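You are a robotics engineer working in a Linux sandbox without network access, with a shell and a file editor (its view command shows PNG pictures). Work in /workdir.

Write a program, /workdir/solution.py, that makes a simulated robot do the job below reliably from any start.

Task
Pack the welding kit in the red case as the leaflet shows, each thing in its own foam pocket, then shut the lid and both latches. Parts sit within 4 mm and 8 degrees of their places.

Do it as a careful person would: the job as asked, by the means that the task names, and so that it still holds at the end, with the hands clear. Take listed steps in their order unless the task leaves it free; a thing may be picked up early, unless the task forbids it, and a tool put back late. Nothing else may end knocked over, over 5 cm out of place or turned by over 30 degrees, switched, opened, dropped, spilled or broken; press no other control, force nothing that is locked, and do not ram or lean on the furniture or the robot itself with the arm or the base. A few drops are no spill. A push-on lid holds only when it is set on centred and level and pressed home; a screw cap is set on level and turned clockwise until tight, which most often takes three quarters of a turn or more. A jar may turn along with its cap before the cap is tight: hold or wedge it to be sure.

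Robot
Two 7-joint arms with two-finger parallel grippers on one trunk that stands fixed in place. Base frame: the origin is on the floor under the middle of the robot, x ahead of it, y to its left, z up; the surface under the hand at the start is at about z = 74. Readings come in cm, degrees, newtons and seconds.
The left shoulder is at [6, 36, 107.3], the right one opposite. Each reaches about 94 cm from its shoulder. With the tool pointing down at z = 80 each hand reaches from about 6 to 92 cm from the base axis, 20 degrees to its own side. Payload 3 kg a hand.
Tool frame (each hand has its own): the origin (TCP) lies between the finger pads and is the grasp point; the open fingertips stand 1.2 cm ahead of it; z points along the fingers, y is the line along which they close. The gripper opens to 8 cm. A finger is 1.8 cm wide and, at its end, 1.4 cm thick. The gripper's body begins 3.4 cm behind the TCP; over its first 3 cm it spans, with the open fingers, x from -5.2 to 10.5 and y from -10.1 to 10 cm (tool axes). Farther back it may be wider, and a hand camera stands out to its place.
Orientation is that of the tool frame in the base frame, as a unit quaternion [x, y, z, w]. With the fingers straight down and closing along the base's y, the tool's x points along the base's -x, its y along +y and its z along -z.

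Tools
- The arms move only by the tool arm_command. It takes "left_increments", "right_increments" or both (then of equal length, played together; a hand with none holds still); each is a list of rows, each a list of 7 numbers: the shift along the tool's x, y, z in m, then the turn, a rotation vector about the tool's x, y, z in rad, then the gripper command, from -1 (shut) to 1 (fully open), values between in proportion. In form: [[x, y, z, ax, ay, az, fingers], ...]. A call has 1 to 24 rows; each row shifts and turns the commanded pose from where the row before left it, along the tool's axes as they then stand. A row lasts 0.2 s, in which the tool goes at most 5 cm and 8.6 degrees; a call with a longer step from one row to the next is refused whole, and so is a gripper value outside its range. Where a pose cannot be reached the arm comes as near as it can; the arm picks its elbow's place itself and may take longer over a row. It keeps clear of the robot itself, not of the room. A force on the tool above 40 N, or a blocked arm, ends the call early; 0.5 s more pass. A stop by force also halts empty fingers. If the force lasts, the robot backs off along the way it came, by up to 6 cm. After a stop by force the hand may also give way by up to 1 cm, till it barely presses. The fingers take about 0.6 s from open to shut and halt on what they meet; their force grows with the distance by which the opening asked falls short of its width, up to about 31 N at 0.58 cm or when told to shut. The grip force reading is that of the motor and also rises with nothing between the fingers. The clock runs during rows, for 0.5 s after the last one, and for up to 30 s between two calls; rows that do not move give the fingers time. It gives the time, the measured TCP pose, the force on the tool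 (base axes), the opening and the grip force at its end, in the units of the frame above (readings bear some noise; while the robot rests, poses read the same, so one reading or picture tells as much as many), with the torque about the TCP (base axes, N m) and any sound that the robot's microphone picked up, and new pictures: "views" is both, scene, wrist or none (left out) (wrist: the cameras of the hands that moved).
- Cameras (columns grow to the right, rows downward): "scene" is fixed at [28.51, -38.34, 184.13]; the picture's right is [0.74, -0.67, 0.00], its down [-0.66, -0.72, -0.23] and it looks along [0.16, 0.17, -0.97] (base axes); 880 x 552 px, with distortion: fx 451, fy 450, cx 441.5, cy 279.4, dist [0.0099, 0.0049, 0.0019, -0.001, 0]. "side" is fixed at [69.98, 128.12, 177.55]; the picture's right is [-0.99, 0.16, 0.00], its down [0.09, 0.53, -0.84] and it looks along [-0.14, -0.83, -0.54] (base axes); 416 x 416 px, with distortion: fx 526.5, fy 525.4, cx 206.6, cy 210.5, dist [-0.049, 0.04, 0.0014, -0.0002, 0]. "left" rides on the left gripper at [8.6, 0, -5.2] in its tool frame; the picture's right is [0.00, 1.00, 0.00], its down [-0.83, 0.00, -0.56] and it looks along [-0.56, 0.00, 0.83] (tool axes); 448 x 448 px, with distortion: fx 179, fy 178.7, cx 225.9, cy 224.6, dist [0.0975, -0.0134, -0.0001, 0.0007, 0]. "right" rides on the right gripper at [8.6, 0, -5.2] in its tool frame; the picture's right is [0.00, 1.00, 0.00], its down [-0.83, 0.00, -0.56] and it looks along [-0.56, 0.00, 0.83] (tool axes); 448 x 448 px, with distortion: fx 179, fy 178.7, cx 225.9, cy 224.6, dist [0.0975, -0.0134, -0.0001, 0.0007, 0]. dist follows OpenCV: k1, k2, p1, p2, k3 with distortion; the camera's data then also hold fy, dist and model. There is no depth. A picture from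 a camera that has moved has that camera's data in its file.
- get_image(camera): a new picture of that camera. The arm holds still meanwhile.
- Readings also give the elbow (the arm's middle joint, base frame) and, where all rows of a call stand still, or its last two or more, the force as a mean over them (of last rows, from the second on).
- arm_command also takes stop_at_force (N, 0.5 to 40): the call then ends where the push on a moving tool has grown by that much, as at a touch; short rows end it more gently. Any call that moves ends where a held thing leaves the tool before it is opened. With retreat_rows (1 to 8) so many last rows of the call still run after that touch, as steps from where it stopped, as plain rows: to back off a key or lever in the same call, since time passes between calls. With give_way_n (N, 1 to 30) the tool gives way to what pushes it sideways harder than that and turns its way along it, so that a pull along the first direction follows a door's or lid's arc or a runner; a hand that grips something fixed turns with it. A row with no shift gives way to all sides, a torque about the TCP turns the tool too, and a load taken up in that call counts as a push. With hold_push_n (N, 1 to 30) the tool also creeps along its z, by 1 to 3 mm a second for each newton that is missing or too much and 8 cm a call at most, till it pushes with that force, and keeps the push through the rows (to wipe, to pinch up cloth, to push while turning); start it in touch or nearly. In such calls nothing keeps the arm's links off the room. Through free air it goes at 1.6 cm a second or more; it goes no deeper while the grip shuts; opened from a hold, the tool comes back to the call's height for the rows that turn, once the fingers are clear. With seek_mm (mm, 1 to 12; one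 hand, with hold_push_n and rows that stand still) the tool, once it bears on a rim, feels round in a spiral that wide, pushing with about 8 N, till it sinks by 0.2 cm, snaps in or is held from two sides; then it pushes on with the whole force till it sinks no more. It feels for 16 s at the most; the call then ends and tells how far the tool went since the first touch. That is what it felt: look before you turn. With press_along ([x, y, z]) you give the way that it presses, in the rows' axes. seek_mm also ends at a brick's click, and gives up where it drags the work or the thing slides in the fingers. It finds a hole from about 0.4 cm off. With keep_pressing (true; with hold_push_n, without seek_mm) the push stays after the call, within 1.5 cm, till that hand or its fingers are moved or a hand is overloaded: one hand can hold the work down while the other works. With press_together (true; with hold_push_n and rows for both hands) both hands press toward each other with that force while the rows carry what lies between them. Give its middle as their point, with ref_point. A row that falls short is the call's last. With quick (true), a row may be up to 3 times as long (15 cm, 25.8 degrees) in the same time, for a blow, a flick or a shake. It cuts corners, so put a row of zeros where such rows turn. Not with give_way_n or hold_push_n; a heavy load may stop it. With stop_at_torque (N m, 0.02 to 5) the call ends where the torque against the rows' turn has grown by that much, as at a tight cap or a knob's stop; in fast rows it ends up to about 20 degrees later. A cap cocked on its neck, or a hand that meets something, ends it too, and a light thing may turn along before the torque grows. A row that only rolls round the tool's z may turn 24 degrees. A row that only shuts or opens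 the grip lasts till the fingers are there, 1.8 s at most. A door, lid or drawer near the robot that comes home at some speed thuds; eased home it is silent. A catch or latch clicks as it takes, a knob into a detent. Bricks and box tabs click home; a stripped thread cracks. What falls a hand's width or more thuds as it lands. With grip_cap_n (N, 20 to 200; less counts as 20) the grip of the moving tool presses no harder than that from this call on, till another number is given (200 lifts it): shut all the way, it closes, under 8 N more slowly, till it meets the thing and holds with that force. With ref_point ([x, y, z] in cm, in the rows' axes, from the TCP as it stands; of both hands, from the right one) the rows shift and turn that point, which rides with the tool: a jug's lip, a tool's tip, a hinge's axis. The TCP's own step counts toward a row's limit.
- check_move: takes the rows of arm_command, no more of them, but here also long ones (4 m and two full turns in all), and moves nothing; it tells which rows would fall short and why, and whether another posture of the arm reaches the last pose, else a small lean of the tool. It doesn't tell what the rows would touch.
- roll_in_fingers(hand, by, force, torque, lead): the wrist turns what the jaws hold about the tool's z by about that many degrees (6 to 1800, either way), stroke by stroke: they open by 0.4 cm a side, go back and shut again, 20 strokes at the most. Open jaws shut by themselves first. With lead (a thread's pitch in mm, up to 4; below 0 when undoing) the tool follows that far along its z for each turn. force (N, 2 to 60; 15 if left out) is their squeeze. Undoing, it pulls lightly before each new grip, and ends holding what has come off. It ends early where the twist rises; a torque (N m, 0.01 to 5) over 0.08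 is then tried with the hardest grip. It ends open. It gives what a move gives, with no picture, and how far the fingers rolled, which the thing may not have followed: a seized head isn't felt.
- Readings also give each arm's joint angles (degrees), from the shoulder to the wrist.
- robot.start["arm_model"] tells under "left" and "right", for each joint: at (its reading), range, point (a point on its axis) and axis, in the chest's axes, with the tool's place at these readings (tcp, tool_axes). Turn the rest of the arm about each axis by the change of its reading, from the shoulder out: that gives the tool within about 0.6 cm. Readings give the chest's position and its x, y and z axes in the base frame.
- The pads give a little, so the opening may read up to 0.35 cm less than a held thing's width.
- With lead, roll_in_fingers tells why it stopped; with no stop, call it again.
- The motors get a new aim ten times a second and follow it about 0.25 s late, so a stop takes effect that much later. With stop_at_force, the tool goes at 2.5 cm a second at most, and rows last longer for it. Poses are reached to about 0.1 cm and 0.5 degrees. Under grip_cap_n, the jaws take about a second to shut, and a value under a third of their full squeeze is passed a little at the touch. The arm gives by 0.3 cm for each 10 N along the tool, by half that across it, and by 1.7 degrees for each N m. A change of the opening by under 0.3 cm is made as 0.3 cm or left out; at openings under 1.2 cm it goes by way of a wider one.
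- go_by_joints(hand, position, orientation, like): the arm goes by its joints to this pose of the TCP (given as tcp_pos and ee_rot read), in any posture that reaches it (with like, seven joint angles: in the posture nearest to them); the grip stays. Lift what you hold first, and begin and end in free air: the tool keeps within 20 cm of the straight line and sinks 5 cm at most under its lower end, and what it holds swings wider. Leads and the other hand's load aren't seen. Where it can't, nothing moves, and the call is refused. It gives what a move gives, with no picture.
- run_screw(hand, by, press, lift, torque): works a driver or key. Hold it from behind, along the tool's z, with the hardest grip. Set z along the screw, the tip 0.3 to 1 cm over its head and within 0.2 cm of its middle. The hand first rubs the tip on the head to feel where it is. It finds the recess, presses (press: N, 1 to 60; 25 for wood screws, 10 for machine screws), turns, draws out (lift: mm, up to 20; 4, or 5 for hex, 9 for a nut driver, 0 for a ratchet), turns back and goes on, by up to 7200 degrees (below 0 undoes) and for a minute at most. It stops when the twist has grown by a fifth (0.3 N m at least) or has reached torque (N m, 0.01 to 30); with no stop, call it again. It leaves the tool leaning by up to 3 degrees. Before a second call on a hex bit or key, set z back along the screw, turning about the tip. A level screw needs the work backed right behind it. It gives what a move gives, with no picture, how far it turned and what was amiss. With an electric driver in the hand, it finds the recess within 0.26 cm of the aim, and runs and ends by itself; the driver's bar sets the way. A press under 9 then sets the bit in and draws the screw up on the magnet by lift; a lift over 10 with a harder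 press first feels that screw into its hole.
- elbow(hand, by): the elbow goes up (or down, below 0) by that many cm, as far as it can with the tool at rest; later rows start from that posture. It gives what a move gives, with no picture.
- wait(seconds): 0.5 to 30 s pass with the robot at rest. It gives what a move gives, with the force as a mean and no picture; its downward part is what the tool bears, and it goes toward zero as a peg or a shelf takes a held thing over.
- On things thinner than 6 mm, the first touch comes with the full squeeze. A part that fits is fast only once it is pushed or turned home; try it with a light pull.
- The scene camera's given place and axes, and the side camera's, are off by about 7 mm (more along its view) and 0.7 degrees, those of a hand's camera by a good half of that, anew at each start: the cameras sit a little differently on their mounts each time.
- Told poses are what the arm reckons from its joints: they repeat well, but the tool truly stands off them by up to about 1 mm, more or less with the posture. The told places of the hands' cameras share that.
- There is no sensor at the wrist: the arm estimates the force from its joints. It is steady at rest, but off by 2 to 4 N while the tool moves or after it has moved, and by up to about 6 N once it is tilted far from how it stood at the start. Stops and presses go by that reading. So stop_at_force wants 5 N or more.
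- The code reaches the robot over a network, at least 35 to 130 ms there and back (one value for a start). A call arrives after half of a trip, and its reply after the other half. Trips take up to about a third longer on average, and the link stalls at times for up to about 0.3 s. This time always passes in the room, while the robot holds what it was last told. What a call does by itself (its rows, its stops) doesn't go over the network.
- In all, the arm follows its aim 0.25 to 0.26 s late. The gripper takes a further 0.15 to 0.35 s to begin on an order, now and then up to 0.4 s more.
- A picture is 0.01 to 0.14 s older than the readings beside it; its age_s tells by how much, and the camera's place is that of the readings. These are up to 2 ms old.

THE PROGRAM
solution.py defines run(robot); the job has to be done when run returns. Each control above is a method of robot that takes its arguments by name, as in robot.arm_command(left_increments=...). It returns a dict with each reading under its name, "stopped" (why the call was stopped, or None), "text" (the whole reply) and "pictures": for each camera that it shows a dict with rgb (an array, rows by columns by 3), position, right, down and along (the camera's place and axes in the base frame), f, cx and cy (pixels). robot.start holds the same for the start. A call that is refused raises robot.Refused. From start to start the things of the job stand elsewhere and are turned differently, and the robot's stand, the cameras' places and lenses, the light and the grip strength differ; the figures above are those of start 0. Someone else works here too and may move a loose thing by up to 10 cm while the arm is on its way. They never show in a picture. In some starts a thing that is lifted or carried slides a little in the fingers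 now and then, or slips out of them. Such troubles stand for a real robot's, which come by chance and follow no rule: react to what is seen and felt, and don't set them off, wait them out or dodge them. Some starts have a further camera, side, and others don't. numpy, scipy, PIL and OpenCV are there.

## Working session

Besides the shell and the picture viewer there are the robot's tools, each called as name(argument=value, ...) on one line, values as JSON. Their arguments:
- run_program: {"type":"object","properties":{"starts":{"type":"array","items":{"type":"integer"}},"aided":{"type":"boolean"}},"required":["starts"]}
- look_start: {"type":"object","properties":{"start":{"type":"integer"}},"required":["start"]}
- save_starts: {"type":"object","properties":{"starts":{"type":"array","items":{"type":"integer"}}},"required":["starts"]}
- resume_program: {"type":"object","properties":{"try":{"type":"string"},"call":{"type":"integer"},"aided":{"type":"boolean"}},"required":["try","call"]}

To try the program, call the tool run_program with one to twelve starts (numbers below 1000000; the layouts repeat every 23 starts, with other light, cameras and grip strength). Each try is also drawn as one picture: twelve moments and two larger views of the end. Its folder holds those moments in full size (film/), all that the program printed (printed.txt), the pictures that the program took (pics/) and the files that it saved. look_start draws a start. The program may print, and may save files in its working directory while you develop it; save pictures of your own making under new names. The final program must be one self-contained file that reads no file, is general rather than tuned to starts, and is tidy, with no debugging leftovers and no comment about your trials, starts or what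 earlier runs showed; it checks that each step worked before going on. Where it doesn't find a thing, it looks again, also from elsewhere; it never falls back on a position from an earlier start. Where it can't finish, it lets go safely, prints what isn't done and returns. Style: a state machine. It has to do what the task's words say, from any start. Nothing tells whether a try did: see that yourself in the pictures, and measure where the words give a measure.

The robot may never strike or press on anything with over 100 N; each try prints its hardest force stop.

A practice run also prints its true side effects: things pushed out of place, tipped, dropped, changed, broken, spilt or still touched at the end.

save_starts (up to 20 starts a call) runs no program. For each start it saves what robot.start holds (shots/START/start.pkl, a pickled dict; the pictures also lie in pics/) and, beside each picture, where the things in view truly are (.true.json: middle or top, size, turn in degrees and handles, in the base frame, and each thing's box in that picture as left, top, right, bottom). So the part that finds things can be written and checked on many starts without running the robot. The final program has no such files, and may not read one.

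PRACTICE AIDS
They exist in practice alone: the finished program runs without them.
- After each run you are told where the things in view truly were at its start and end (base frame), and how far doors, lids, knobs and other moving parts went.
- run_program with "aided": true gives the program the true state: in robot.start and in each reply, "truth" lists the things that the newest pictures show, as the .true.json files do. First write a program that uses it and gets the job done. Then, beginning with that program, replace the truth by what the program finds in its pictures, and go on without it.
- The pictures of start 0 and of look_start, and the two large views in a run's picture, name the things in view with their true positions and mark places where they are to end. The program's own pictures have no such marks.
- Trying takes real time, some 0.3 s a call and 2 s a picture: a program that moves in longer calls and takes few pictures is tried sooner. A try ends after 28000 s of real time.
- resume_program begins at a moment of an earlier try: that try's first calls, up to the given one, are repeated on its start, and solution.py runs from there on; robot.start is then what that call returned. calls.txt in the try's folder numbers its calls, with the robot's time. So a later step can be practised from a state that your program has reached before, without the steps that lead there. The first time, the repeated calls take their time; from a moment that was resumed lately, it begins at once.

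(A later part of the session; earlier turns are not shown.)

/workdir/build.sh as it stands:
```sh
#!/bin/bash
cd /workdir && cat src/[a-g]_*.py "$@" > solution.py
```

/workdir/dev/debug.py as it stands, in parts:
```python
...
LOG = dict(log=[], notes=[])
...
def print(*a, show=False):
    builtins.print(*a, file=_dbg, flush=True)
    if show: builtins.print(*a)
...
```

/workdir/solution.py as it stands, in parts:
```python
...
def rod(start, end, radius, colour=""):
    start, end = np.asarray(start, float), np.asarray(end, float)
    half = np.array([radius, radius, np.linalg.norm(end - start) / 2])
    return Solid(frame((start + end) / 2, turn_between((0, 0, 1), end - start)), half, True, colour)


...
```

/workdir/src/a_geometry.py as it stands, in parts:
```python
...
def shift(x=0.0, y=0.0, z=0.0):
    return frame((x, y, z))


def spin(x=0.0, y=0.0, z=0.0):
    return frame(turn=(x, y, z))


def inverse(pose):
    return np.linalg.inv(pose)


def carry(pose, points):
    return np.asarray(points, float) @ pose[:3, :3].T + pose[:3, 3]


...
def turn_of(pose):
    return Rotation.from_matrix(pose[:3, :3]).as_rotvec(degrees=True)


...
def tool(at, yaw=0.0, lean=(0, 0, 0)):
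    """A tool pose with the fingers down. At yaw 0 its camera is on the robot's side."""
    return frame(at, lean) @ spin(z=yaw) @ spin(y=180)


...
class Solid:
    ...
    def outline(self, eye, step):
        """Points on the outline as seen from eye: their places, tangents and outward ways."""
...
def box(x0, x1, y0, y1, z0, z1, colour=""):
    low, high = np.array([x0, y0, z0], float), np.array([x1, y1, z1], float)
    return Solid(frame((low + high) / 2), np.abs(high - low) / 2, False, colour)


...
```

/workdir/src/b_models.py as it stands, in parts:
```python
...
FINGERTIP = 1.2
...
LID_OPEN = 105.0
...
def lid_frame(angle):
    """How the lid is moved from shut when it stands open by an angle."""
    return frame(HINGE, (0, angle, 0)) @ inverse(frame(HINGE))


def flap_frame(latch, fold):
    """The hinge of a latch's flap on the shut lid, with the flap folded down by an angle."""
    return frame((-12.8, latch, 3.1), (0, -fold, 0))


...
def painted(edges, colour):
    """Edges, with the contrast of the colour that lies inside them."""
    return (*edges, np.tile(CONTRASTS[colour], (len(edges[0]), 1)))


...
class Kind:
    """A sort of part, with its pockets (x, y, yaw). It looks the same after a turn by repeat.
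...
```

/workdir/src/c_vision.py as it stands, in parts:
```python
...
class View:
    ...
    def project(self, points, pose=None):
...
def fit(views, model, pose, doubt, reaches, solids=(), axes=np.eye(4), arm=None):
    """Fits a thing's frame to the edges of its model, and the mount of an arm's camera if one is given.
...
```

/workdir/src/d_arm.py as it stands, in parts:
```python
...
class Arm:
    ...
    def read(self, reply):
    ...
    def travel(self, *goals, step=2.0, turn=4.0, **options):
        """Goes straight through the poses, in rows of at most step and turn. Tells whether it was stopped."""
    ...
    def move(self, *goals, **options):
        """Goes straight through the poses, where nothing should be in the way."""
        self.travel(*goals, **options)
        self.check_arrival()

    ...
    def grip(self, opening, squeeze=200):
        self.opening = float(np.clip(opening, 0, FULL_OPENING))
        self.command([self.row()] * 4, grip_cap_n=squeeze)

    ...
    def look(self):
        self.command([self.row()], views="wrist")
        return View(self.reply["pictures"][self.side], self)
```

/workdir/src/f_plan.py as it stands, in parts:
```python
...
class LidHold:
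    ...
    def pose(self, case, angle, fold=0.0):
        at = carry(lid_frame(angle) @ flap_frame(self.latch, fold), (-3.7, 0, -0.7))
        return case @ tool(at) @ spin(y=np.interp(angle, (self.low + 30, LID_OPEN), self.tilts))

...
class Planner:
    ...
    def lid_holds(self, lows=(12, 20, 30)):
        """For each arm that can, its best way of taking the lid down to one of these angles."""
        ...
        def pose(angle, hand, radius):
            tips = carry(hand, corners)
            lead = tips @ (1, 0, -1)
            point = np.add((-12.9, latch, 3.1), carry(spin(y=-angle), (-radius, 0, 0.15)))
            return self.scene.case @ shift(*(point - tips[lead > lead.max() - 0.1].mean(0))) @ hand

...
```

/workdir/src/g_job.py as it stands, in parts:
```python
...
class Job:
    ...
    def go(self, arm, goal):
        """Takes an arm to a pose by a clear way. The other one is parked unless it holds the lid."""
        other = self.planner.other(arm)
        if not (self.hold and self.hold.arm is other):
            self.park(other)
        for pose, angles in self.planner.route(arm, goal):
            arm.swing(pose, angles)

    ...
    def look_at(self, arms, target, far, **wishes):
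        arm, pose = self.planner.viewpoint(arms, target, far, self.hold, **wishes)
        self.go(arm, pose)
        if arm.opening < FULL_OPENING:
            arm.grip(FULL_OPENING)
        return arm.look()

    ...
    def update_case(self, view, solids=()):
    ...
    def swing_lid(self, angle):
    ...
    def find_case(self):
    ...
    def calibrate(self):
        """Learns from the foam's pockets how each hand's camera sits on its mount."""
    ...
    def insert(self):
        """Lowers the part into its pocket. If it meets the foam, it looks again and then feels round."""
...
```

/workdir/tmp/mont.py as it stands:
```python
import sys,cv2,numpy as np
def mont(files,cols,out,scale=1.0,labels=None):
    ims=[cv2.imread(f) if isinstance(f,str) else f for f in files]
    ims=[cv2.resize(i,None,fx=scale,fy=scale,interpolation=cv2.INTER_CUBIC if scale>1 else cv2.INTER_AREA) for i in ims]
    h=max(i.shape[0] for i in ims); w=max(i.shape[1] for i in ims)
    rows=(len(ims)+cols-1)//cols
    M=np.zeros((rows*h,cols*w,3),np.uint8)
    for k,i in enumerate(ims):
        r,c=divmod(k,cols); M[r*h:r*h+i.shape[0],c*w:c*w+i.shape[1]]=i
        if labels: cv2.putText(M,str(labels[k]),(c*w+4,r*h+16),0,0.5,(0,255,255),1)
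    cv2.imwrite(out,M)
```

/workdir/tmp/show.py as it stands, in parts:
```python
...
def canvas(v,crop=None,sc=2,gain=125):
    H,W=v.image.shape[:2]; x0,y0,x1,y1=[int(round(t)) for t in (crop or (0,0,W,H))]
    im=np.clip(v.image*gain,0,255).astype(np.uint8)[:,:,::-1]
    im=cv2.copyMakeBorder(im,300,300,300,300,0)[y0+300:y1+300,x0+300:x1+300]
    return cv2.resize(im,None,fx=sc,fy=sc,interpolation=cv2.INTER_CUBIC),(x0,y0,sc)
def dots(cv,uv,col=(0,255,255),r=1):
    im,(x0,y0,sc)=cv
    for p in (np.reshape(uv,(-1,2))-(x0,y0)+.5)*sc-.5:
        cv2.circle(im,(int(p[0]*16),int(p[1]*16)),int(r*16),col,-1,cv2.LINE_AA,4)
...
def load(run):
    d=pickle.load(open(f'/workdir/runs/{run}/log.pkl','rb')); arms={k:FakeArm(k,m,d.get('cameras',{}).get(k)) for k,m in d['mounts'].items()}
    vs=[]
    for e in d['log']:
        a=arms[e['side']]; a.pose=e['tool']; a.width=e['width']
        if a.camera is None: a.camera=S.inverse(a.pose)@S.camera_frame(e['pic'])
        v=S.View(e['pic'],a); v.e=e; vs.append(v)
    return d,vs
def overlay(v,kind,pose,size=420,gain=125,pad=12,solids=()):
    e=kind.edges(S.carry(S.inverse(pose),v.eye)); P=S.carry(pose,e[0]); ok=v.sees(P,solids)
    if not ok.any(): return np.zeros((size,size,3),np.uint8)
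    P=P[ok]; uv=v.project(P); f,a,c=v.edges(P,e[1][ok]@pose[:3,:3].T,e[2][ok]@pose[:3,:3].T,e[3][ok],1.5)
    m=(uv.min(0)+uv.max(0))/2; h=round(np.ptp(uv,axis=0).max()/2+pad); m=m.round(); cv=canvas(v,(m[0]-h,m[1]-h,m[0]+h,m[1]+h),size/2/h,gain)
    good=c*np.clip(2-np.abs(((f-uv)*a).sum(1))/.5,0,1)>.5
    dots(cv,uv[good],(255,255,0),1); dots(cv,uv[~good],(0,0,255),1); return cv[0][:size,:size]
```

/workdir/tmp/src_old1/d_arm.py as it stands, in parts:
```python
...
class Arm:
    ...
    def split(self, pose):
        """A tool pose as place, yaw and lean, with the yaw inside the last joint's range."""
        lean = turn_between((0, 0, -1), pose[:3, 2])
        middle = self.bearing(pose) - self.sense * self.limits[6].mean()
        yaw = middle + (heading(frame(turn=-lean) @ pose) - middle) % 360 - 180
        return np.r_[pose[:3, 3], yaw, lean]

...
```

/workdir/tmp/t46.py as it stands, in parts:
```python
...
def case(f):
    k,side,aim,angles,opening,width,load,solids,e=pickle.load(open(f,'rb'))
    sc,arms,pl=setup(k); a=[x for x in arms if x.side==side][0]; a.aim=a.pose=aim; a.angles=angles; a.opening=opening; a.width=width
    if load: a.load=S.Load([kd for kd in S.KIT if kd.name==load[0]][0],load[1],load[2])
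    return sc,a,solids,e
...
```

View /workdir/tmp/a.png

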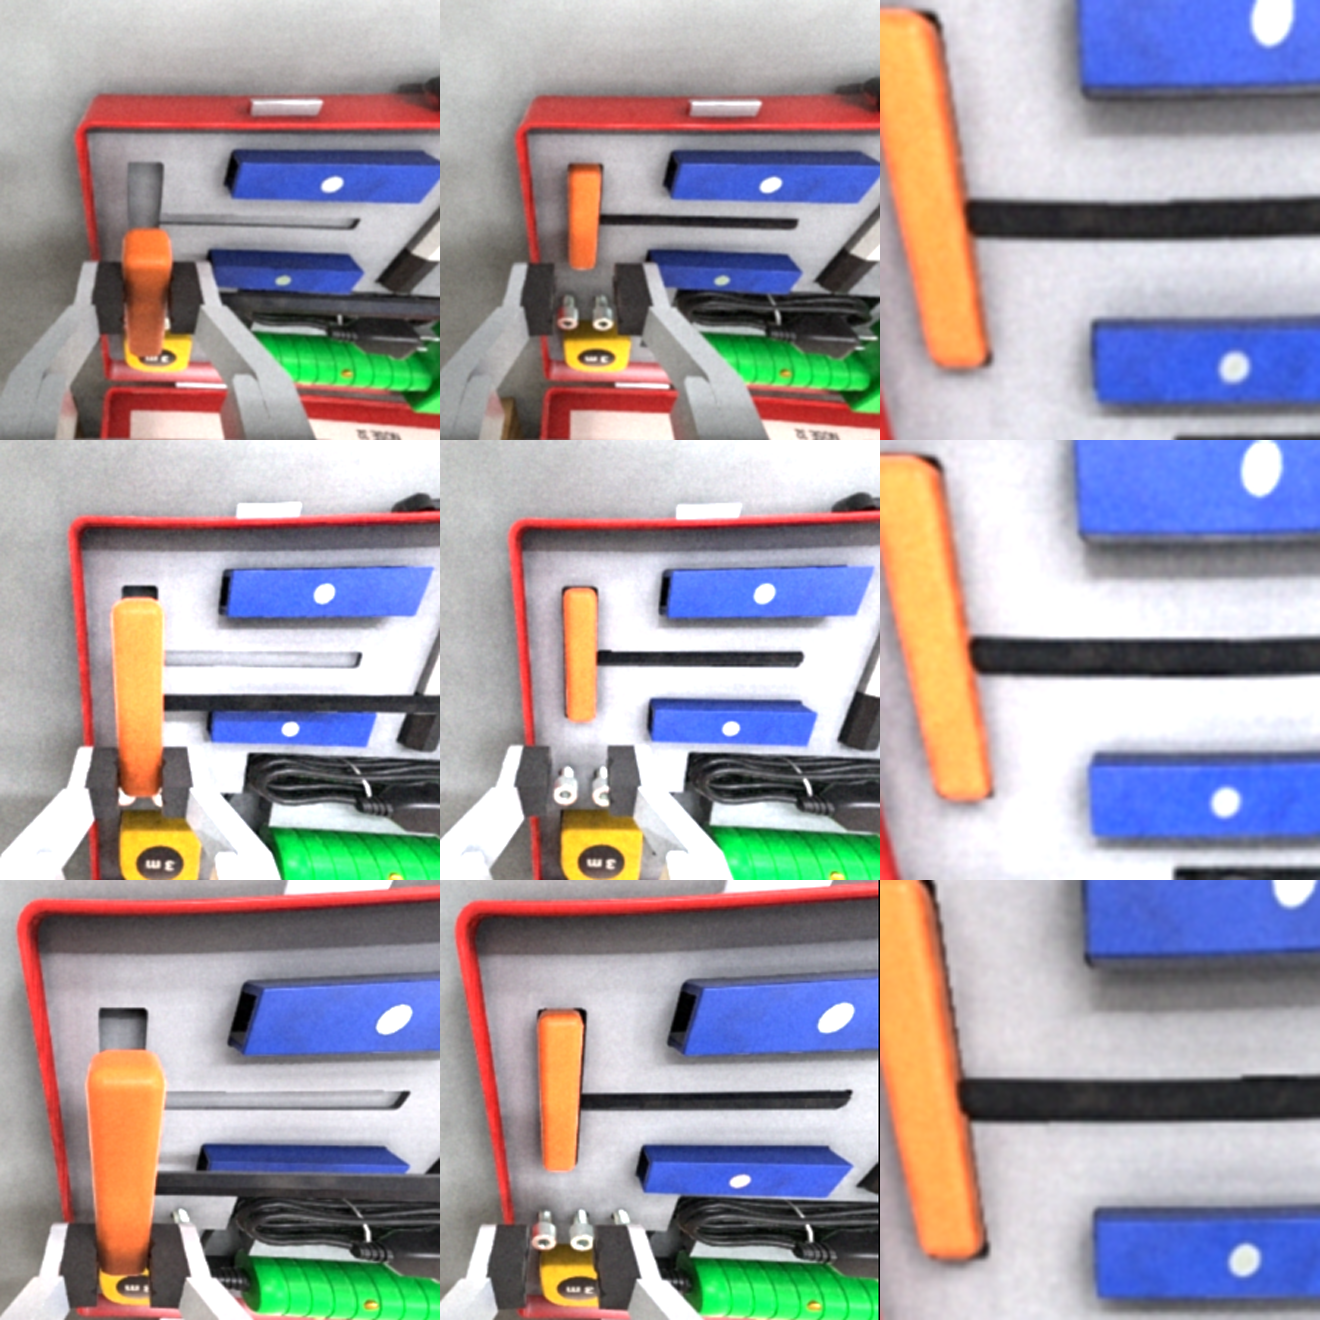

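```bash
cd /workdir && ls runs/022_start5/film; cat > tmp/t53.py <<'E'
import cv2,glob,sys
sys.path.insert(0,'tmp')
from mont import mont
fs=sorted(glob.glob('runs/022_start5/film/*scene*'))or sorted(glob.glob('runs/022_start5/film/*'))
ims=[cv2.imread(f)[140:380,400:700] for f in fs]
mont(ims[:12],4,'tmp/a.png',1.1,[f.split('/')[-1] for f in fs])
E
python tmp/t53.py; cat dev/k*.py | grep -c . ; ls dev; sed -n 1,60p dev/k6.py 2>/dev/null
```

```text
00_0s.png
01_49s.png
02_98s.png
03_197s.png
04_308s.png
05_474s.png
06_731s.png
07_905s.png
08_1117s.png
09_1381s.png
10_1698s.png
11_2069s.png
169
debug.py
e1.py
e2.py
e3.py
e4.py
e5.py
j1.py
j2.py
k1.py
k2.py
k3.py
k4.py
k5.py
k6.py
xlib.py

def script(s):
    s.find_case(); s.calibrate(); R, L = s.arms; sc = s.scene
    def pose(latch, angle, fold, tilt):
        at = carry(lid_frame(angle) @ frame((-12.8, latch, 3.1), (0, -fold, 0)), (-3.7, 0, -0.7))
        return sc.case @ tool(at) @ spin(y=tilt)
    def run_path(arm, latch, keys, f0, t0):
        for a, b in zip(keys, keys[1:]):
            n = int(max(abs(a[0] - b[0]), abs(a[1] - b[1]) / 2) / 2.5) + 2
            st = arm.travel(*[pose(latch, *k) for k in np.linspace(a, b, n)], step=1.5); arm.look()
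            print('  ', len(LOG['log']) - 1, np.round(b), 'F', arm.force - f0, 'T', np.array(arm.reply[arm.side + '_ft_torque']) - t0, 'w', arm.width, st)
            if st: return False
        return True
    holds = s.planner.lid_holds()
    for hold, folded in zip(holds, (0, 45)):
        arm, latch, (tl, to) = hold.arm, hold.latch, hold.tilts; fold = 0
        for cycle in range(3 if not folded else 4):
            print('CYCLE', arm.side, latch, hold.tilts, folded)
            s.update_case(s.look_at([arm], carry(sc.case, (-3, latch / 2, 0)), 18))
            pinch = pose(latch, 105, fold, to); arm.grip(5.5); s.go(arm, pinch @ shift(z=-4)); arm.move(pinch, stop_at_force=10)
            arm.look(); f0 = arm.force.copy(); t0 = np.array(arm.reply[arm.side + '_ft_torque']); print('   open pic', len(LOG['log']) - 1)
            arm.grip(0, 20)
            mid = (tl + to) / 2
            ok = run_path(arm, latch, [(105, fold, to), (105, fold, to), (60, 0, mid), (12, 0, tl)], f0, t0)
            fold = folded
            ok = ok and run_path(arm, latch, [(12, 0, tl), (57, fold, tl if fold else mid), (80, fold, mid if fold else (mid + to) / 2), (104, fold, to)], f0, t0)
            arm.grip(5.5); arm.look(); arm.move(arm.aim @ shift(z=-5))
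            if not ok: break
```

View /workdir/tmp/a.png

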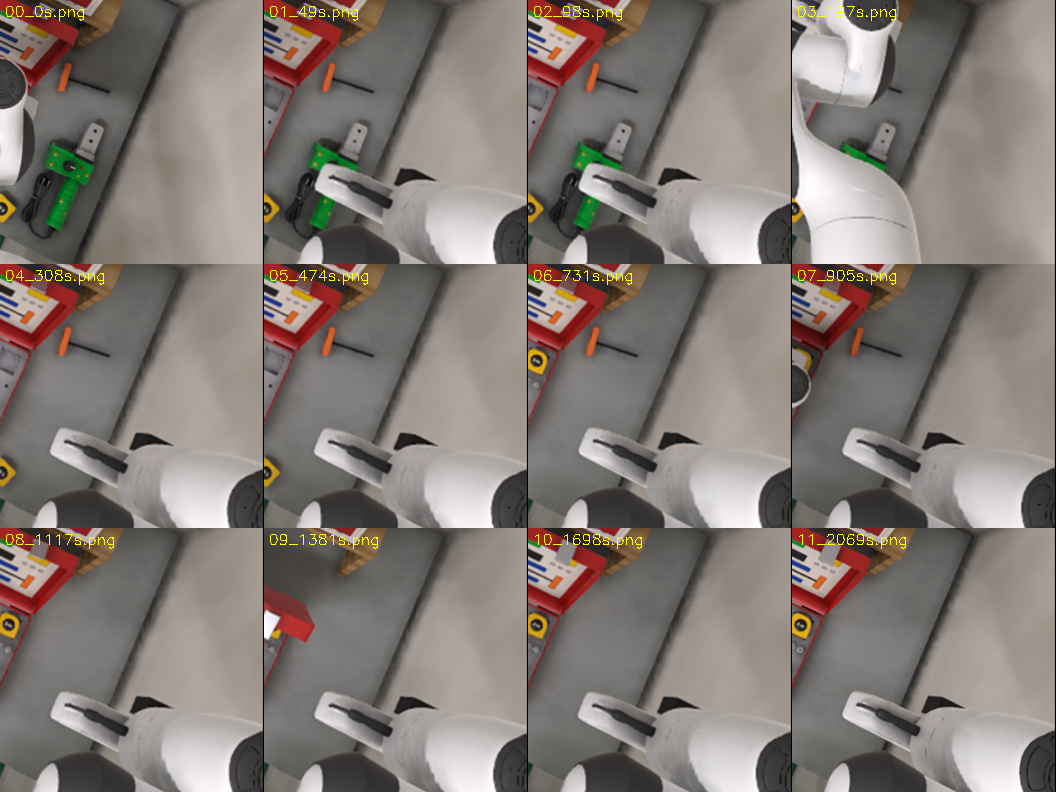

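```bash
cd /workdir && sed -i 's/\[140:380,400:700\]/[70:190,310:470]/; s/,1.1,/,2.0,/' tmp/t53.py && python tmp/t53.py
```

```text
(no output)
```

View /workdir/tmp/a.png

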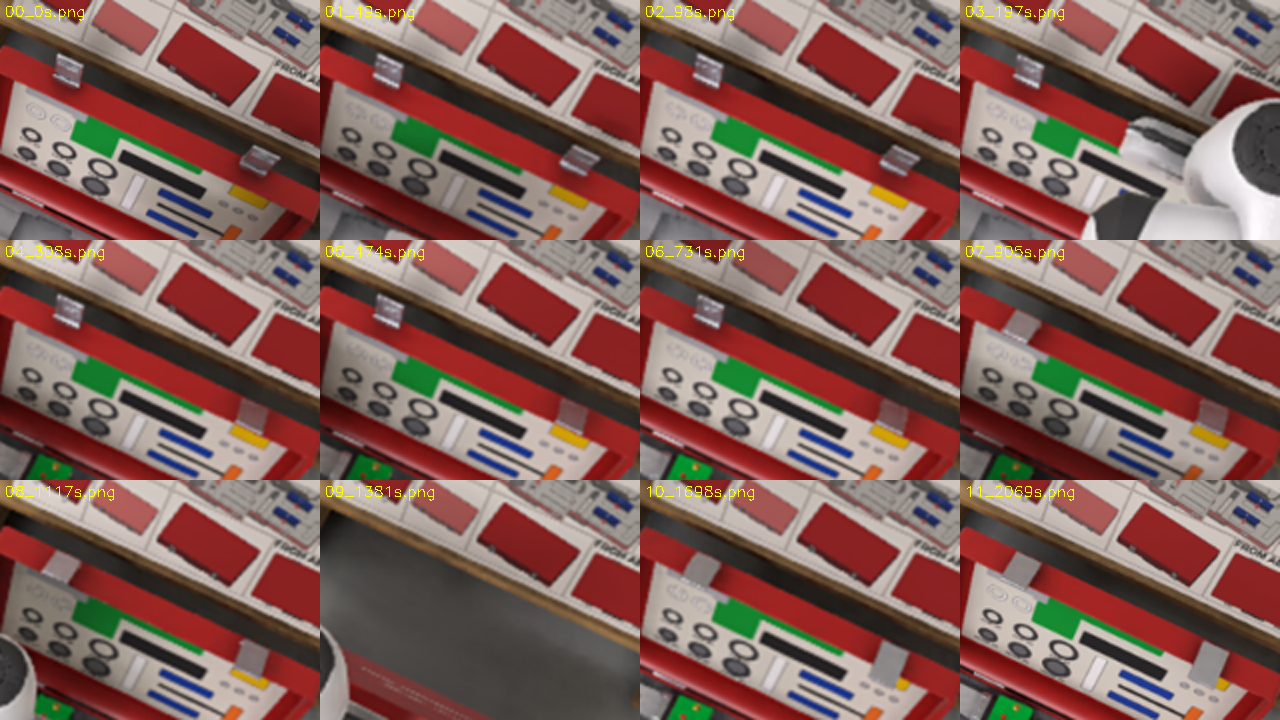

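```bash
cd /workdir; grep "open pic\|CYCLE" runs/021_start5/debug.txt | tr '\n' ' '; cat > tmp/t54.py <<'E'
from show import *
import re
d,vs=load('021_start5'); case=d['case']
ns=[int(x) for x in re.findall(r'open pic (\d+)',open('runs/021_start5/debug.txt').read())]
ims=[];lab=[]
for n in ns+[ns[-1]+7]:
    v=vs[n]; latch=-11 if v.arm.side=='right' else 11
    cv=canvas(v,(104,110,344,350),1.3,125)
    for f,c in ((0,(0,255,0)),(45,(0,255,255)),(90,(255,0,255))):
        dots(cv,v.project(S.carry(case@S.lid_frame(105)@S.flap_frame(latch,f),[(-4.4,y,0) for y in np.linspace(-1.5,1.5,5)])),c,1.3)
    ims.append(cv[0]); lab.append(f"{n} {v.arm.side}")
mont(ims,4,'tmp/a.png',labels=lab)
E
python tmp/t54.py
```

```text
CYCLE right -11.0 (15, -10) 0    open pic 14 CYCLE right -11.0 (15, -10) 0    open pic 23 CYCLE right -11.0 (15, -10) 0    open pic 32 CYCLE left 11.0 (0, -10) 45    open pic 41 CYCLE left 11.0 (0, -10) 45    open pic 50 CYCLE left 11.0 (0, -10) 45    open pic 59 CYCLE left 11.0 (0, -10) 45    open pic 68 
```

View /workdir/tmp/a.png

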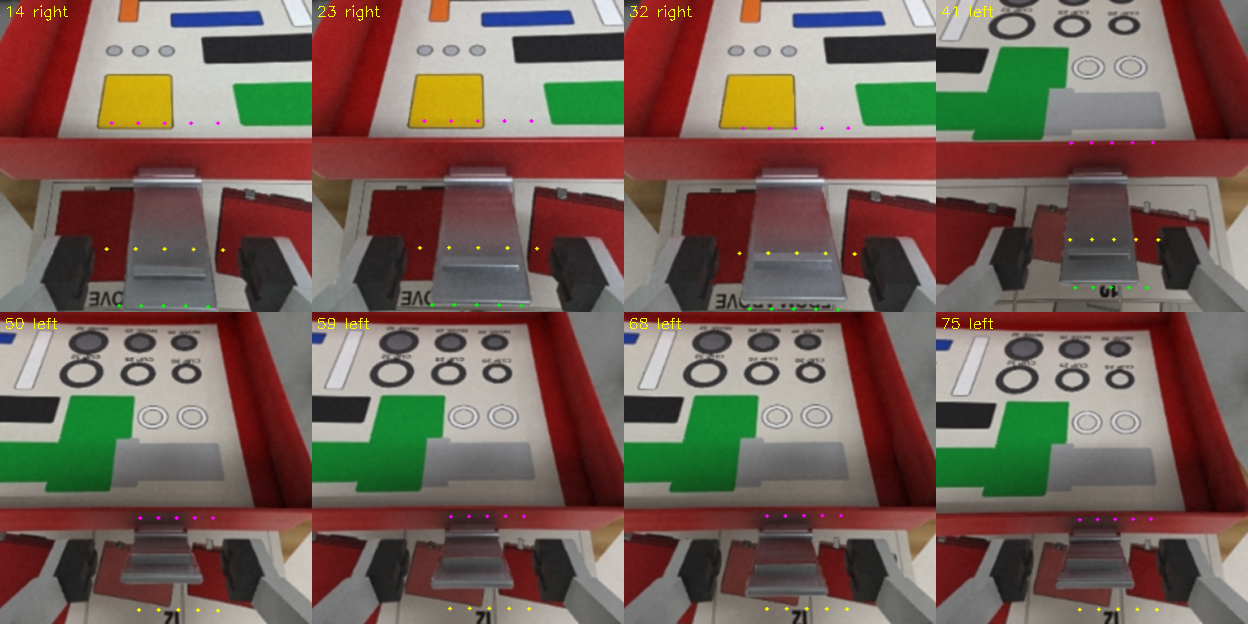

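```bash
cd /workdir && cat > tmp/t55.py <<'E'
from show import *
import re
PL=S.Kind("flap",[S.box(-4.4,-0.4,-1.53,1.53,float(sys.argv[1]),float(sys.argv[2]),"metal")],[],[])
def est(v,case,latch,lid=105):
    out=[]
    for f in range(-10,95,5):
        base=case@S.lid_frame(lid)
        r=S.fit([v],PL.edges,base@S.flap_frame(latch,f),(0.03,0.2,0.03,0.01,4,0.3),(7,4,2.5,1.5),axes=case)
        out.append((r.agreement,-S.turn_of(S.inverse(base)@r.pose)[1],r.count,r.pose))
    return sorted(out,key=lambda o:-o[0])
d,vs=load('021_start5'); 
ns=[int(x) for x in re.findall(r'open pic (\d+)',open('runs/021_start5/debug.txt').read())]
ims=[]
for n in ns+[ns[-1]+7]:
    case=[m[4] for m in d['notes'] if m[0]<=n][-1]
    v=vs[n]; latch=-11 if v.arm.side=='right' else 11
    o=est(v,case,latch); print(n,[(round(a,2),round(f),c) for a,f,c,_ in o[:8]])
    ims.append(overlay(v,PL,o[0][3],300,pad=25))
mont(ims,4,'tmp/a.png')
E
python tmp/t55.py -0.3 0 | sed 's/np.float64//g'
```

```text
Traceback (most recent call last):
  File "/workdir/tmp/t55.py", line 3, in <module>
    PL=S.Kind("flap",[S.box(-4.4,-0.4,-1.53,1.53,float(sys.argv[1]),float(sys.argv[2]),"metal")],[],[])
  File "<string>", line 13, in __init__
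  File "/workdir/solution.py", line 385, in __post_init__
    self.skin = Skin(self.shell[self.shell[:, 2] > 0.3], 2.0)
                ~~~~^^^^^^^^^^^^^^^^^^^^^^^^^^^^^^^^^^^^^^^^^
  File "/workdir/solution.py", line 215, in __init__
    self.middles = (self.points.min(1) + self.points.max(1)) / 2
                    ~~~~~~~~~~~~~~~^^^
numpy.exceptions.AxisError: axis 1 is out of bounds for array of dimension 1
```

View /workdir/tmp/a.png

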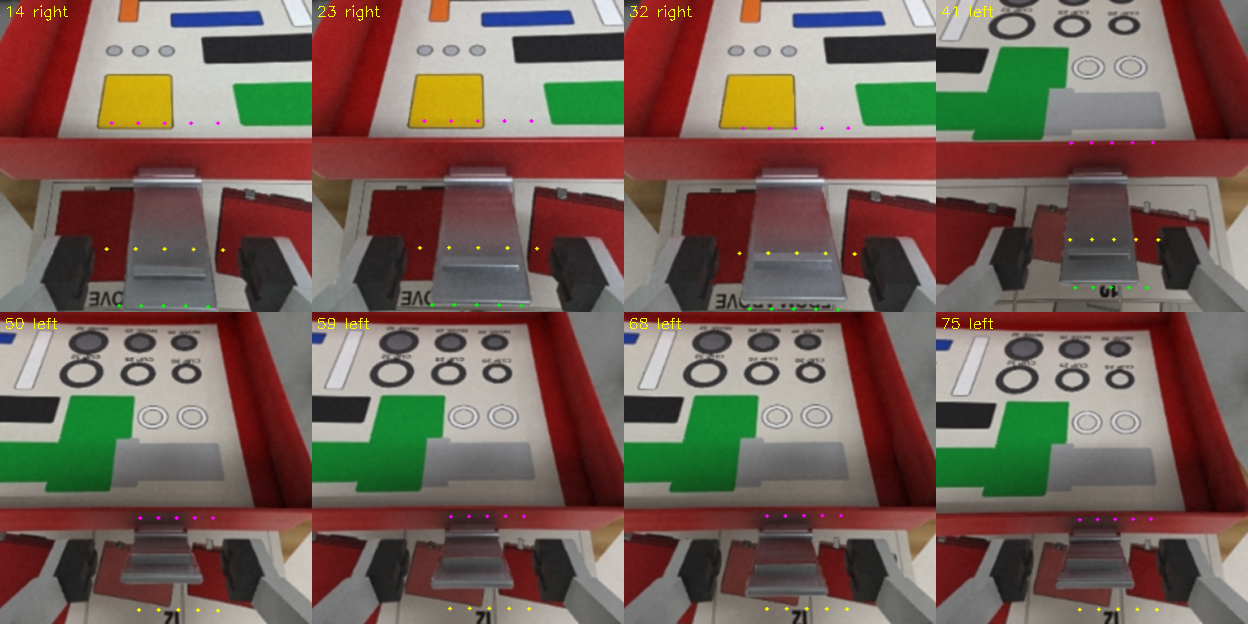

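```bash
cd /workdir && python - <<'E'
s=open('tmp/t55.py').read()
s=s.replace('''PL=S.Kind("flap",[S.box(-4.4,-0.4,-1.53,1.53,float(sys.argv[1]),float(sys.argv[2]),"metal")],[],[])''','''B=S.box(-4.4,-0.4,-1.53,1.53,float(sys.argv[1]),float(sys.argv[2]))
class PL:
    @staticmethod
    def edges(eye): return S.painted(B.outline(eye,0.15),"metal")''')
open('tmp/t55.py','w').write(s)
E
python tmp/t55.py -0.3 0 | sed 's/np.float64//g' && echo ok
```

```text
14 [((0.89), 67, 100), ((0.66), 10, 100), ((0.63), 64, 100), ((0.6), 21, 100), ((0.6), 65, 46), ((0.6), 38, 100), ((0.59), 80, 100), ((0.55), 33, 100)]
23 [((0.86), 67, 100), ((0.68), 63, 100), ((0.66), 8, 100), ((0.65), 9, 100), ((0.64), 10, 100), ((0.64), 7, 100), ((0.64), 7, 100), ((0.64), 10, 100)]
32 [((0.71), 64, 100), ((0.66), 67, 46), ((0.64), 16, 100), ((0.64), 17, 100), ((0.63), 61, 100), ((0.63), 16, 100), ((0.63), 15, 100), ((0.62), 14, 100)]
41 [((0.76), 9, 100), ((0.76), 10, 100), ((0.76), 10, 100), ((0.76), 8, 100), ((0.76), 11, 100), ((0.75), 8, 100), ((0.75), 9, 100), ((0.64), 71, 100)]
50 [((0.67), 60, 100), ((0.65), 88, 100), ((0.65), 57, 100), ((0.64), 88, 100), ((0.58), 50, 100), ((0.55), 76, 46), ((0.53), 47, 100), ((0.47), 41, 100)]
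59 [((0.69), 54, 100), ((0.69), 76, 46), ((0.67), 58, 100), ((0.62), 89, 100), ((0.61), 47, 100), ((0.59), 89, 100), ((0.58), 49, 100), ((0.47), 40, 100)]
68 [((0.66), 59, 100), ((0.64), 56, 100), ((0.61), 76, 46), ((0.6), 81, 100), ((0.57), 88, 100), ((0.56), 88, 100), ((0.55), 50, 100), ((0.51), 47, 100)]
75 [((0.7), 76, 46), ((0.68), 76, 46), ((0.62), 67, 100), ((0.58), 49, 100), ((0.57), 89, 100), ((0.57), 89, 100), ((0.56), 55, 100), ((0.53), 47, 100)]
ok
```

```bash
cd /workdir && cat > dev/k7.py <<'E'

def script(s):
    s.find_case(); s.calibrate(); sc = s.scene
    def unfolding(hold, end):
        hinge = (lid_frame(LID_OPEN) @ flap_frame(hold.latch, 0))[:3, 3]
        corners = [(-5.2, 0, 7), (-5.2, 0, 0)] + [carry(spin(y=e), (-4.4, 0, 0)) - (0, 0, 1) for e in np.linspace(10, end, 8)] + [(-3, 0, 7)]
        return [sc.case @ tool(hinge + at) @ spin(y=hold.tilts[1]) @ shift(0.9, 0, -FINGERTIP) for at in corners]
    def pic(arm, what):
        arm.look(); print('PIC', len(LOG['log']) - 1, what, arm.force, arm.width)
    for hold in s.planner.lid_holds():
        arm = hold.arm
        for squeeze, waits, end in ((20, 5, 80), (200, 5, 76), (20, 0, 83)):
            print('CYCLE', arm.side, hold.latch, hold.tilts, squeeze)
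            s.update_case(s.look_at([arm], carry(sc.case, (-3, hold.latch / 2, 0)), 18))
            pinch = hold.pose(sc.case, 105, sc.folds[hold.latch]); arm.grip(5.5); s.go(arm, pinch @ shift(z=-4)); arm.move(pinch, stop_at_force=10)
            pic(arm, 'open'); arm.grip(0, squeeze); s.hold = hold
            s.swing_lid(hold.low); pic(arm, 'low')
            for k in range(waits):
                s.robot.wait(seconds=30)
                if k in (1, 4): pic(arm, 'wait')
            s.swing_lid(104); sc.lid = 105; arm.grip(5.5); pic(arm, 'released'); s.hold = None
            arm.move(arm.aim @ shift(z=-5)); arm.grip(0)
            ps = unfolding(hold, end); arm.move(*ps[:2], step=1, stop_at_force=10); f0 = arm.force.copy()
            st = arm.travel(*ps[2:-1], step=0.5, stop_at_force=8); print('   sweep', st, arm.force - f0)
            arm.move(ps[-1]); sc.folds[hold.latch] = 8
        arm.grip(5.5); pinch = hold.pose(sc.case, 105, 8); arm.move(pinch @ shift(z=-4), pinch, stop_at_force=10); pic(arm, 'open'); arm.move(pinch @ shift(z=-5))
E
./build.sh dev/debug.py dev/k7.py
```

```text
(no output)
```

run_program(starts=[5], aided=true)

```text
start 5: the program ran to its end; ended at 979 s after 198 calls; force stops 0; side effects: none; picture: runs/023_start5/film.png
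truly, at the start (base frame, cm): finished welder with tied flex middle [42.9, -43.0, 76.9], turned -180.0 degrees; small cup die middle [28.3, 4.0, 75.5], turned -32.0 degrees; small nose die middle [35.2, 16.5, 75.7], turned -155.0 degrees; medium cup die middle [52.2, 24.0, 75.6], turned 24.0 degrees; medium nose die middle [53.9, 17.0, 75.8], turned 155.0 degrees; large cup die middle [39.7, 23.1, 75.7], turned -109.0 degrees; large nose die middle [68.6, 26.1, 75.9], turned 161.0 degrees; die bolt middle [30.6, 28.1, 75.6], turned -33.0 degrees; die bolt middle [36.9, 37.7, 75.6], turned -172.0 degrees; die bolt middle [30.5, 19.5, 75.6], turned 98.0 degrees; white trial coupler middle [61.8, 24.0, 75.7], turned 60.0 degrees; white trial coupler middle [42.5, 13.7, 75.7], turned -9.0 degrees; blue stand foot middle [65.9, 8.5, 75.1], turned -6.0 degrees; blue stand foot middle [49.1, 30.3, 75.1], turned -162.0 degrees; yellow tape measure middle [30.3, -33.3, 75.3], turned 71.0 degrees; pipe marker middle [73.0, -18.2, 74.7], turned -145.0 degrees
truly, at the end (base frame, cm): finished welder with tied flex middle [42.9, -43.0, 76.9], turned -180.0 degrees; small cup die middle [28.3, 4.0, 75.5], turned -32.0 degrees; small nose die middle [35.2, 16.5, 75.7], turned -155.0 degrees; medium cup die middle [52.2, 24.0, 75.6], turned 24.0 degrees; medium nose die middle [53.9, 17.0, 75.8], turned 155.0 degrees; large cup die middle [39.7, 23.1, 75.7], turned -109.0 degrees; large nose die middle [68.6, 26.1, 75.9], turned 161.0 degrees; die bolt middle [30.6, 28.1, 75.6], turned -33.0 degrees; die bolt middle [36.9, 37.7, 75.6], turned -172.0 degrees; die bolt middle [30.5, 19.5, 75.6], turned 98.0 degrees; white trial coupler middle [61.8, 24.0, 75.7], turned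 60.0 degrees; white trial coupler middle [42.5, 13.7, 75.7], turned -9.0 degrees; blue stand foot middle [65.9, 8.5, 75.1], turned -6.0 degrees; blue stand foot middle [49.1, 30.3, 75.1], turned -162.0 degrees; yellow tape measure middle [30.3, -33.3, 75.3], turned 71.0 degrees; pipe marker middle [73.0, -18.2, 74.7], turned -145.0 degrees
```

```bash
cd /workdir && grep -v "^   #" runs/023_start5/debug.txt | cut -c1-150; cat > tmp/t56.py <<'E'
from show import *
import re
run=sys.argv[1]
d,vs=load(run)
pics=re.findall(r'PIC (\d+) (\w+)',open(f'runs/{run}/debug.txt').read())
ims=[];lab=[]
for n,what in pics:
    n=int(n); case=[m[4] for m in d['notes'] if m[0]<=n][-1]
    v=vs[n]; latch=-11 if v.arm.side=='right' else 11
    cv=canvas(v,(150,220,300,370),1.3,125)
    if what in('open','released'):
      for f,c in ((0,(0,255,0)),(15,(255,255,0)),(45,(0,255,255)),(60,(0,128,255))):
        dots(cv,v.project(S.carry(case@S.lid_frame(105)@S.flap_frame(latch,f),[(-4.4,y,0) for y in (-1.8,1.8)])),c,1.5)
    ims.append(cv[0]); lab.append(f"{n} {what}")
mont(ims,7,'tmp/a.png',labels=lab)
E
python tmp/t56.py 023_start5
```

```text
CYCLE right -11.0 (15, -10) 20
PIC 14 open [-0.1  1.1  1.5] 5.5
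PIC 15 low [ 1.9  3.3 -2.8] 2.99
PIC 16 wait [-3.3  4.6 -1.9] 2.99
PIC 17 wait [-1.5  3.2 -2.5] 2.99
PIC 18 released [-0.3 -0.4  1.2] 5.5
   sweep False [-1.1 -0.8 -0.2]
CYCLE right -11.0 (15, -10) 200
PIC 20 open [-0.7  1.2  0.8] 5.5
PIC 21 low [ 5.1  1.5 -4.7] 2.99
PIC 22 wait [-0.6  1.8 -3.4] 2.99
PIC 23 wait [-0.2  0.3 -3.3] 2.99
PIC 24 released [-0.8 -0.9  0.2] 5.5
   sweep False [-0.6 -0.1  0. ]
CYCLE right -11.0 (15, -10) 20
PIC 26 open [-1.8  0.5  0.9] 5.45
PIC 27 low [ 4.7  3.  -3.4] 2.99
PIC 28 released [-1.1  1.   0. ] 5.5
   sweep False [ 0.1 -0.1  0.3]
PIC 29 open [-0.7 -0.1  0.2] 5.47
CYCLE left 11.0 (0, -10) 20
PIC 31 open [-2.7 -0.9  1. ] 5.5
PIC 32 low [ 1.9 -2.6 -3.4] 2.99
PIC 33 wait [ 0.6 -2.9 -3. ] 2.99
PIC 34 wait [-0.3 -3.4 -3.2] 2.99
PIC 35 released [-2.7 -2.6 -0.5] 5.5
   sweep False [-1.5  0.8 -0.6]
CYCLE left 11.0 (0, -10) 200
PIC 37 open [-3.7 -1.8  0.5] 5.5
PIC 38 low [-1.3  1.5 -2.5] 2.99
PIC 39 wait [-5.8  2.2 -2.2] 2.99
PIC 40 wait [-6.4  1.6 -1.1] 2.97
PIC 41 released [-4.6 -2.   0. ] 5.5
   sweep False [-0.3 -0.3  0.3]
CYCLE left 11.0 (0, -10) 20
PIC 43 open [-3.1 -0.2  1.1] 5.5
PIC 44 low [ 3.1 -0.2 -2.9] 2.97
PIC 45 released [-4.  -2.4 -1.4] 5.5
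   sweep False [-0.5  1.2 -1.1]
PIC 46 open [-2.9 -1.1  0.6] 5.54
mounts [(array([-0.18, -0.13,  1.12]), array([ 0.08, -0.48, -0.08])), (array([ 0.17, -0.14, -0.26]), array([ 0.35, -0.04,  0.08]))]
```

View /workdir/tmp/a.png

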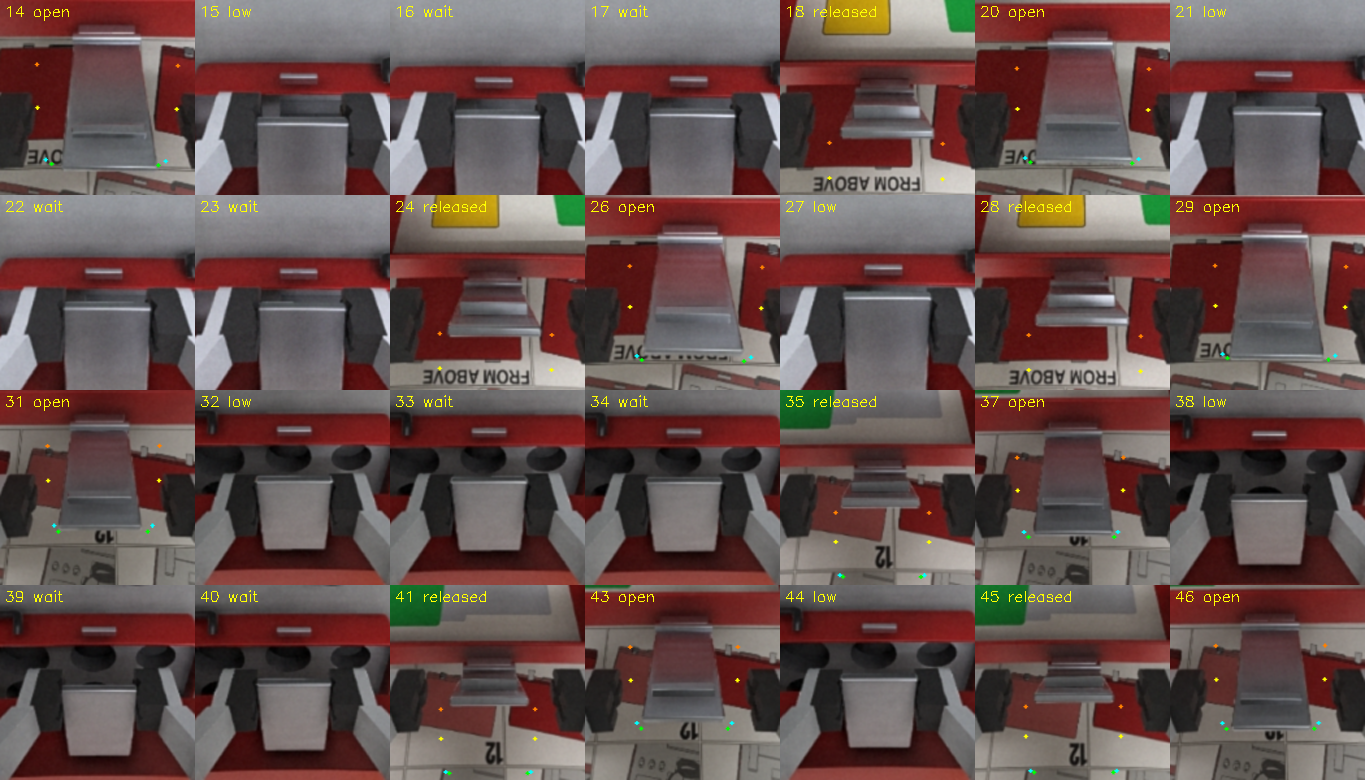

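```bash
cd /workdir; cat > tmp/t57.py <<'E'
from show import *
from solution import box,rod
data=[]
for run in ('022_start12','022_start0','022_start5'):
    d,vs=load(run)
    for n,what,pose,name,case in d['notes']:
        if name=='key' and what in('inspect','last','load'): data.append((vs[n],pose,what))
def kind(c,e,hl=3.6,w=0.8,sh=(0.3,11.2)):
    return S.Kind('key',[box(-w,w,-hl+e,hl-e,c,2*w-c,'orange'),box(-w+c,w-c,-hl+e,hl-e,0,2*w,'orange')]+([box(-w+c,w-c,-hl,hl,c,2*w-c,'orange')] if e else [])+[rod((0.8,0,.76),(sh[1],0,.3),sh[0],'dark')],[],[],repeat=360)
def test(k):
    r=[S.fit([v],k.edges,p,(.3,.3,.02,.5,.5,3),(4,2.5,1.5,1.5)) for v,p,w in data]
    return r
print('rod',np.mean([f.agreement for f in test(S.KEY)]))
for c,e,hl,w in ((.12,0,3.6,.8),(.2,0,3.6,.8),(.3,0,3.6,.8),(.2,.2,3.6,.8),(.3,.3,3.6,.8),(.2,0,3.45,.8),(.3,0,3.45,.8),(.2,.2,3.6,.77)):
    print(c,e,hl,w,np.mean([f.agreement for f in test(kind(c,e,hl,w))]).round(3))
k=kind(.2,.2); r=test(k)
mont([overlay(v,k,f.pose,330,150) for (v,p,w),f in list(zip(data,r))[::2]][:12],4,'tmp/a.png')
E
python tmp/t57.py
```

```text
rod 0.5883545532367174
0.12 0 3.6 0.8 0.526
0.2 0 3.6 0.8 0.527
0.3 0 3.6 0.8 0.539
0.2 0.2 3.6 0.8 0.581
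0.3 0.3 3.6 0.8 0.589
0.2 0 3.45 0.8 0.578
0.3 0 3.45 0.8 0.587
0.2 0.2 3.6 0.77 0.648
```

View /workdir/tmp/a.png

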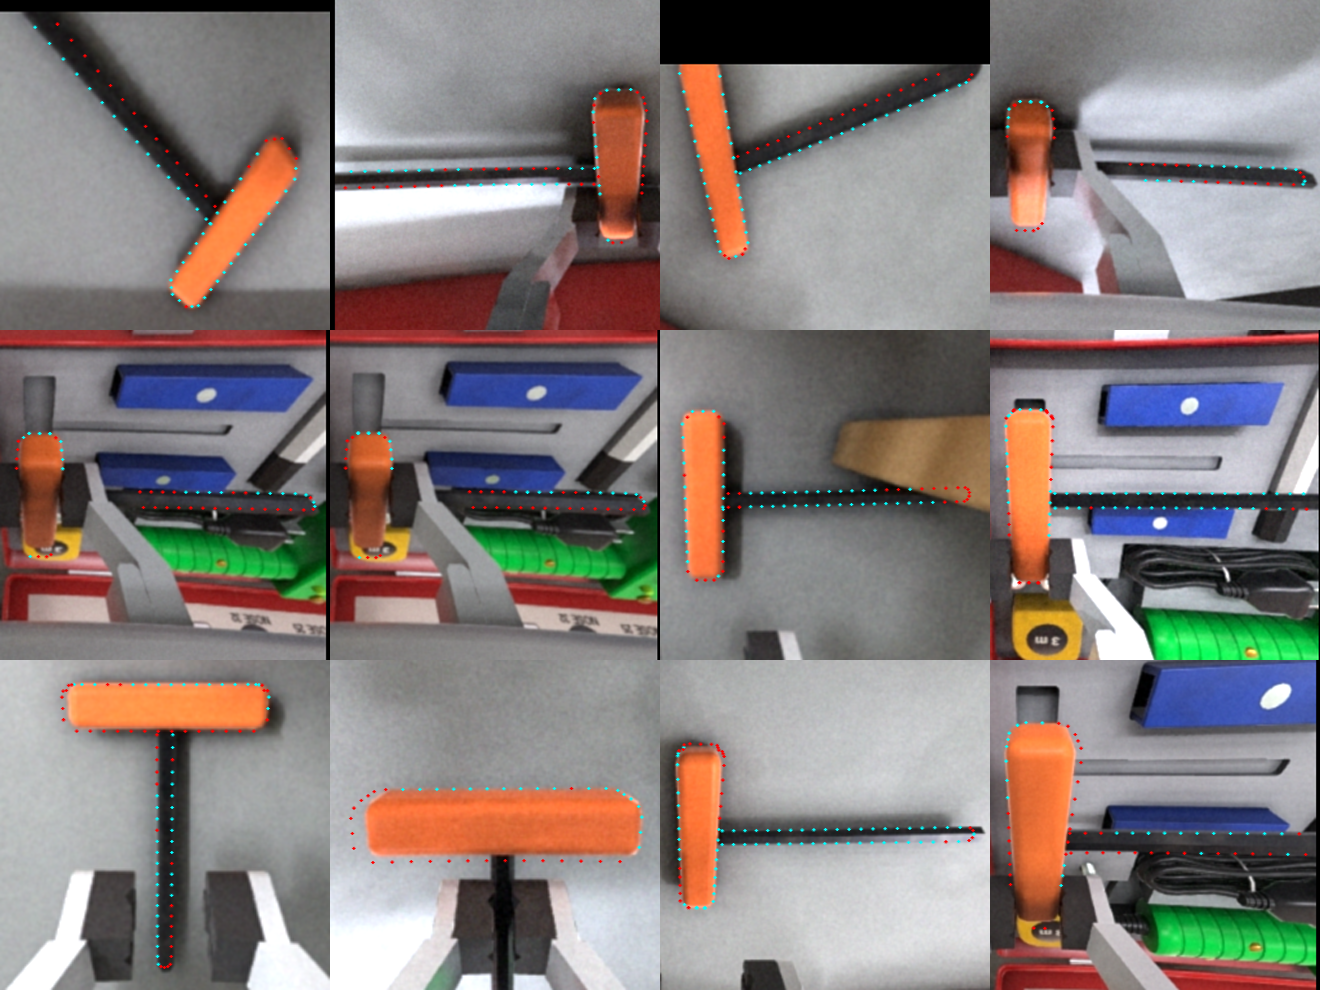

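```bash
cd /workdir && cat > tmp/t58.py <<'E'
from show import *
from solution import box,rod
data=[]
for run in ('022_start12','022_start0','022_start5','020_start12','020_start5'):
    d,vs=load(run)
    for n,what,pose,name,case in d['notes']:
        if name=='key' and what in('inspect','last','load'): data.append((vs[n],pose,what))
print(len(data))
def kind(c,e,hl,w,h,r,L,z0,z1):
    return S.Kind('key',[box(-w,w,-hl+e,hl-e,c,h-c,'orange'),box(-w+c,w-c,-hl+e,hl-e,0,h,'orange'),box(-w+c,w-c,-hl,hl,c,h-c,'orange'),rod((0.8,0,z0),(L,0,z1),r,'dark')],[],[],repeat=360)
def test(k): return [S.fit([v],k.edges,p,(.3,.3,.05,.5,.5,3),(5,2.5,1.5)) for v,p,w in data]
x=np.array([.2,.2,3.5,.78,1.56,.33,11.2,.8,.8]); st=np.array([.05,.06,.05,.02,.04,.02,.1,.06,.12])
f=lambda x:np.mean([r.agreement for r in test(kind(*x))])
best=f(x); print(best)
for it in range(3):
    for i in range(len(x)):
        for s in (1,-1):
            y=x.copy(); y[i]+=s*st[i]; v=f(y)
            if v>best+.001: best,x=v,y; break
    print(best.round(3),x.round(2),flush=True)
k=kind(*x); r=test(k)
mont([overlay(v,k,f.pose,250,150) for (v,p,w),f in list(zip(data,r))[::2]][:10],5,'tmp/a.png')
E
time python tmp/t58.py
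```

```text
23
0.7298088126156865
0.787 [ 0.15  0.2   3.5   0.76  1.56  0.31 11.1   0.8   0.8 ]
0.789 [ 0.15  0.2   3.55  0.76  1.56  0.31 11.1   0.8   0.8 ]
0.789 [ 0.15  0.2   3.55  0.76  1.56  0.31 11.1   0.8   0.8 ]
real	0m26.440s
user	0m24.740s
sys	0m1.127s
```

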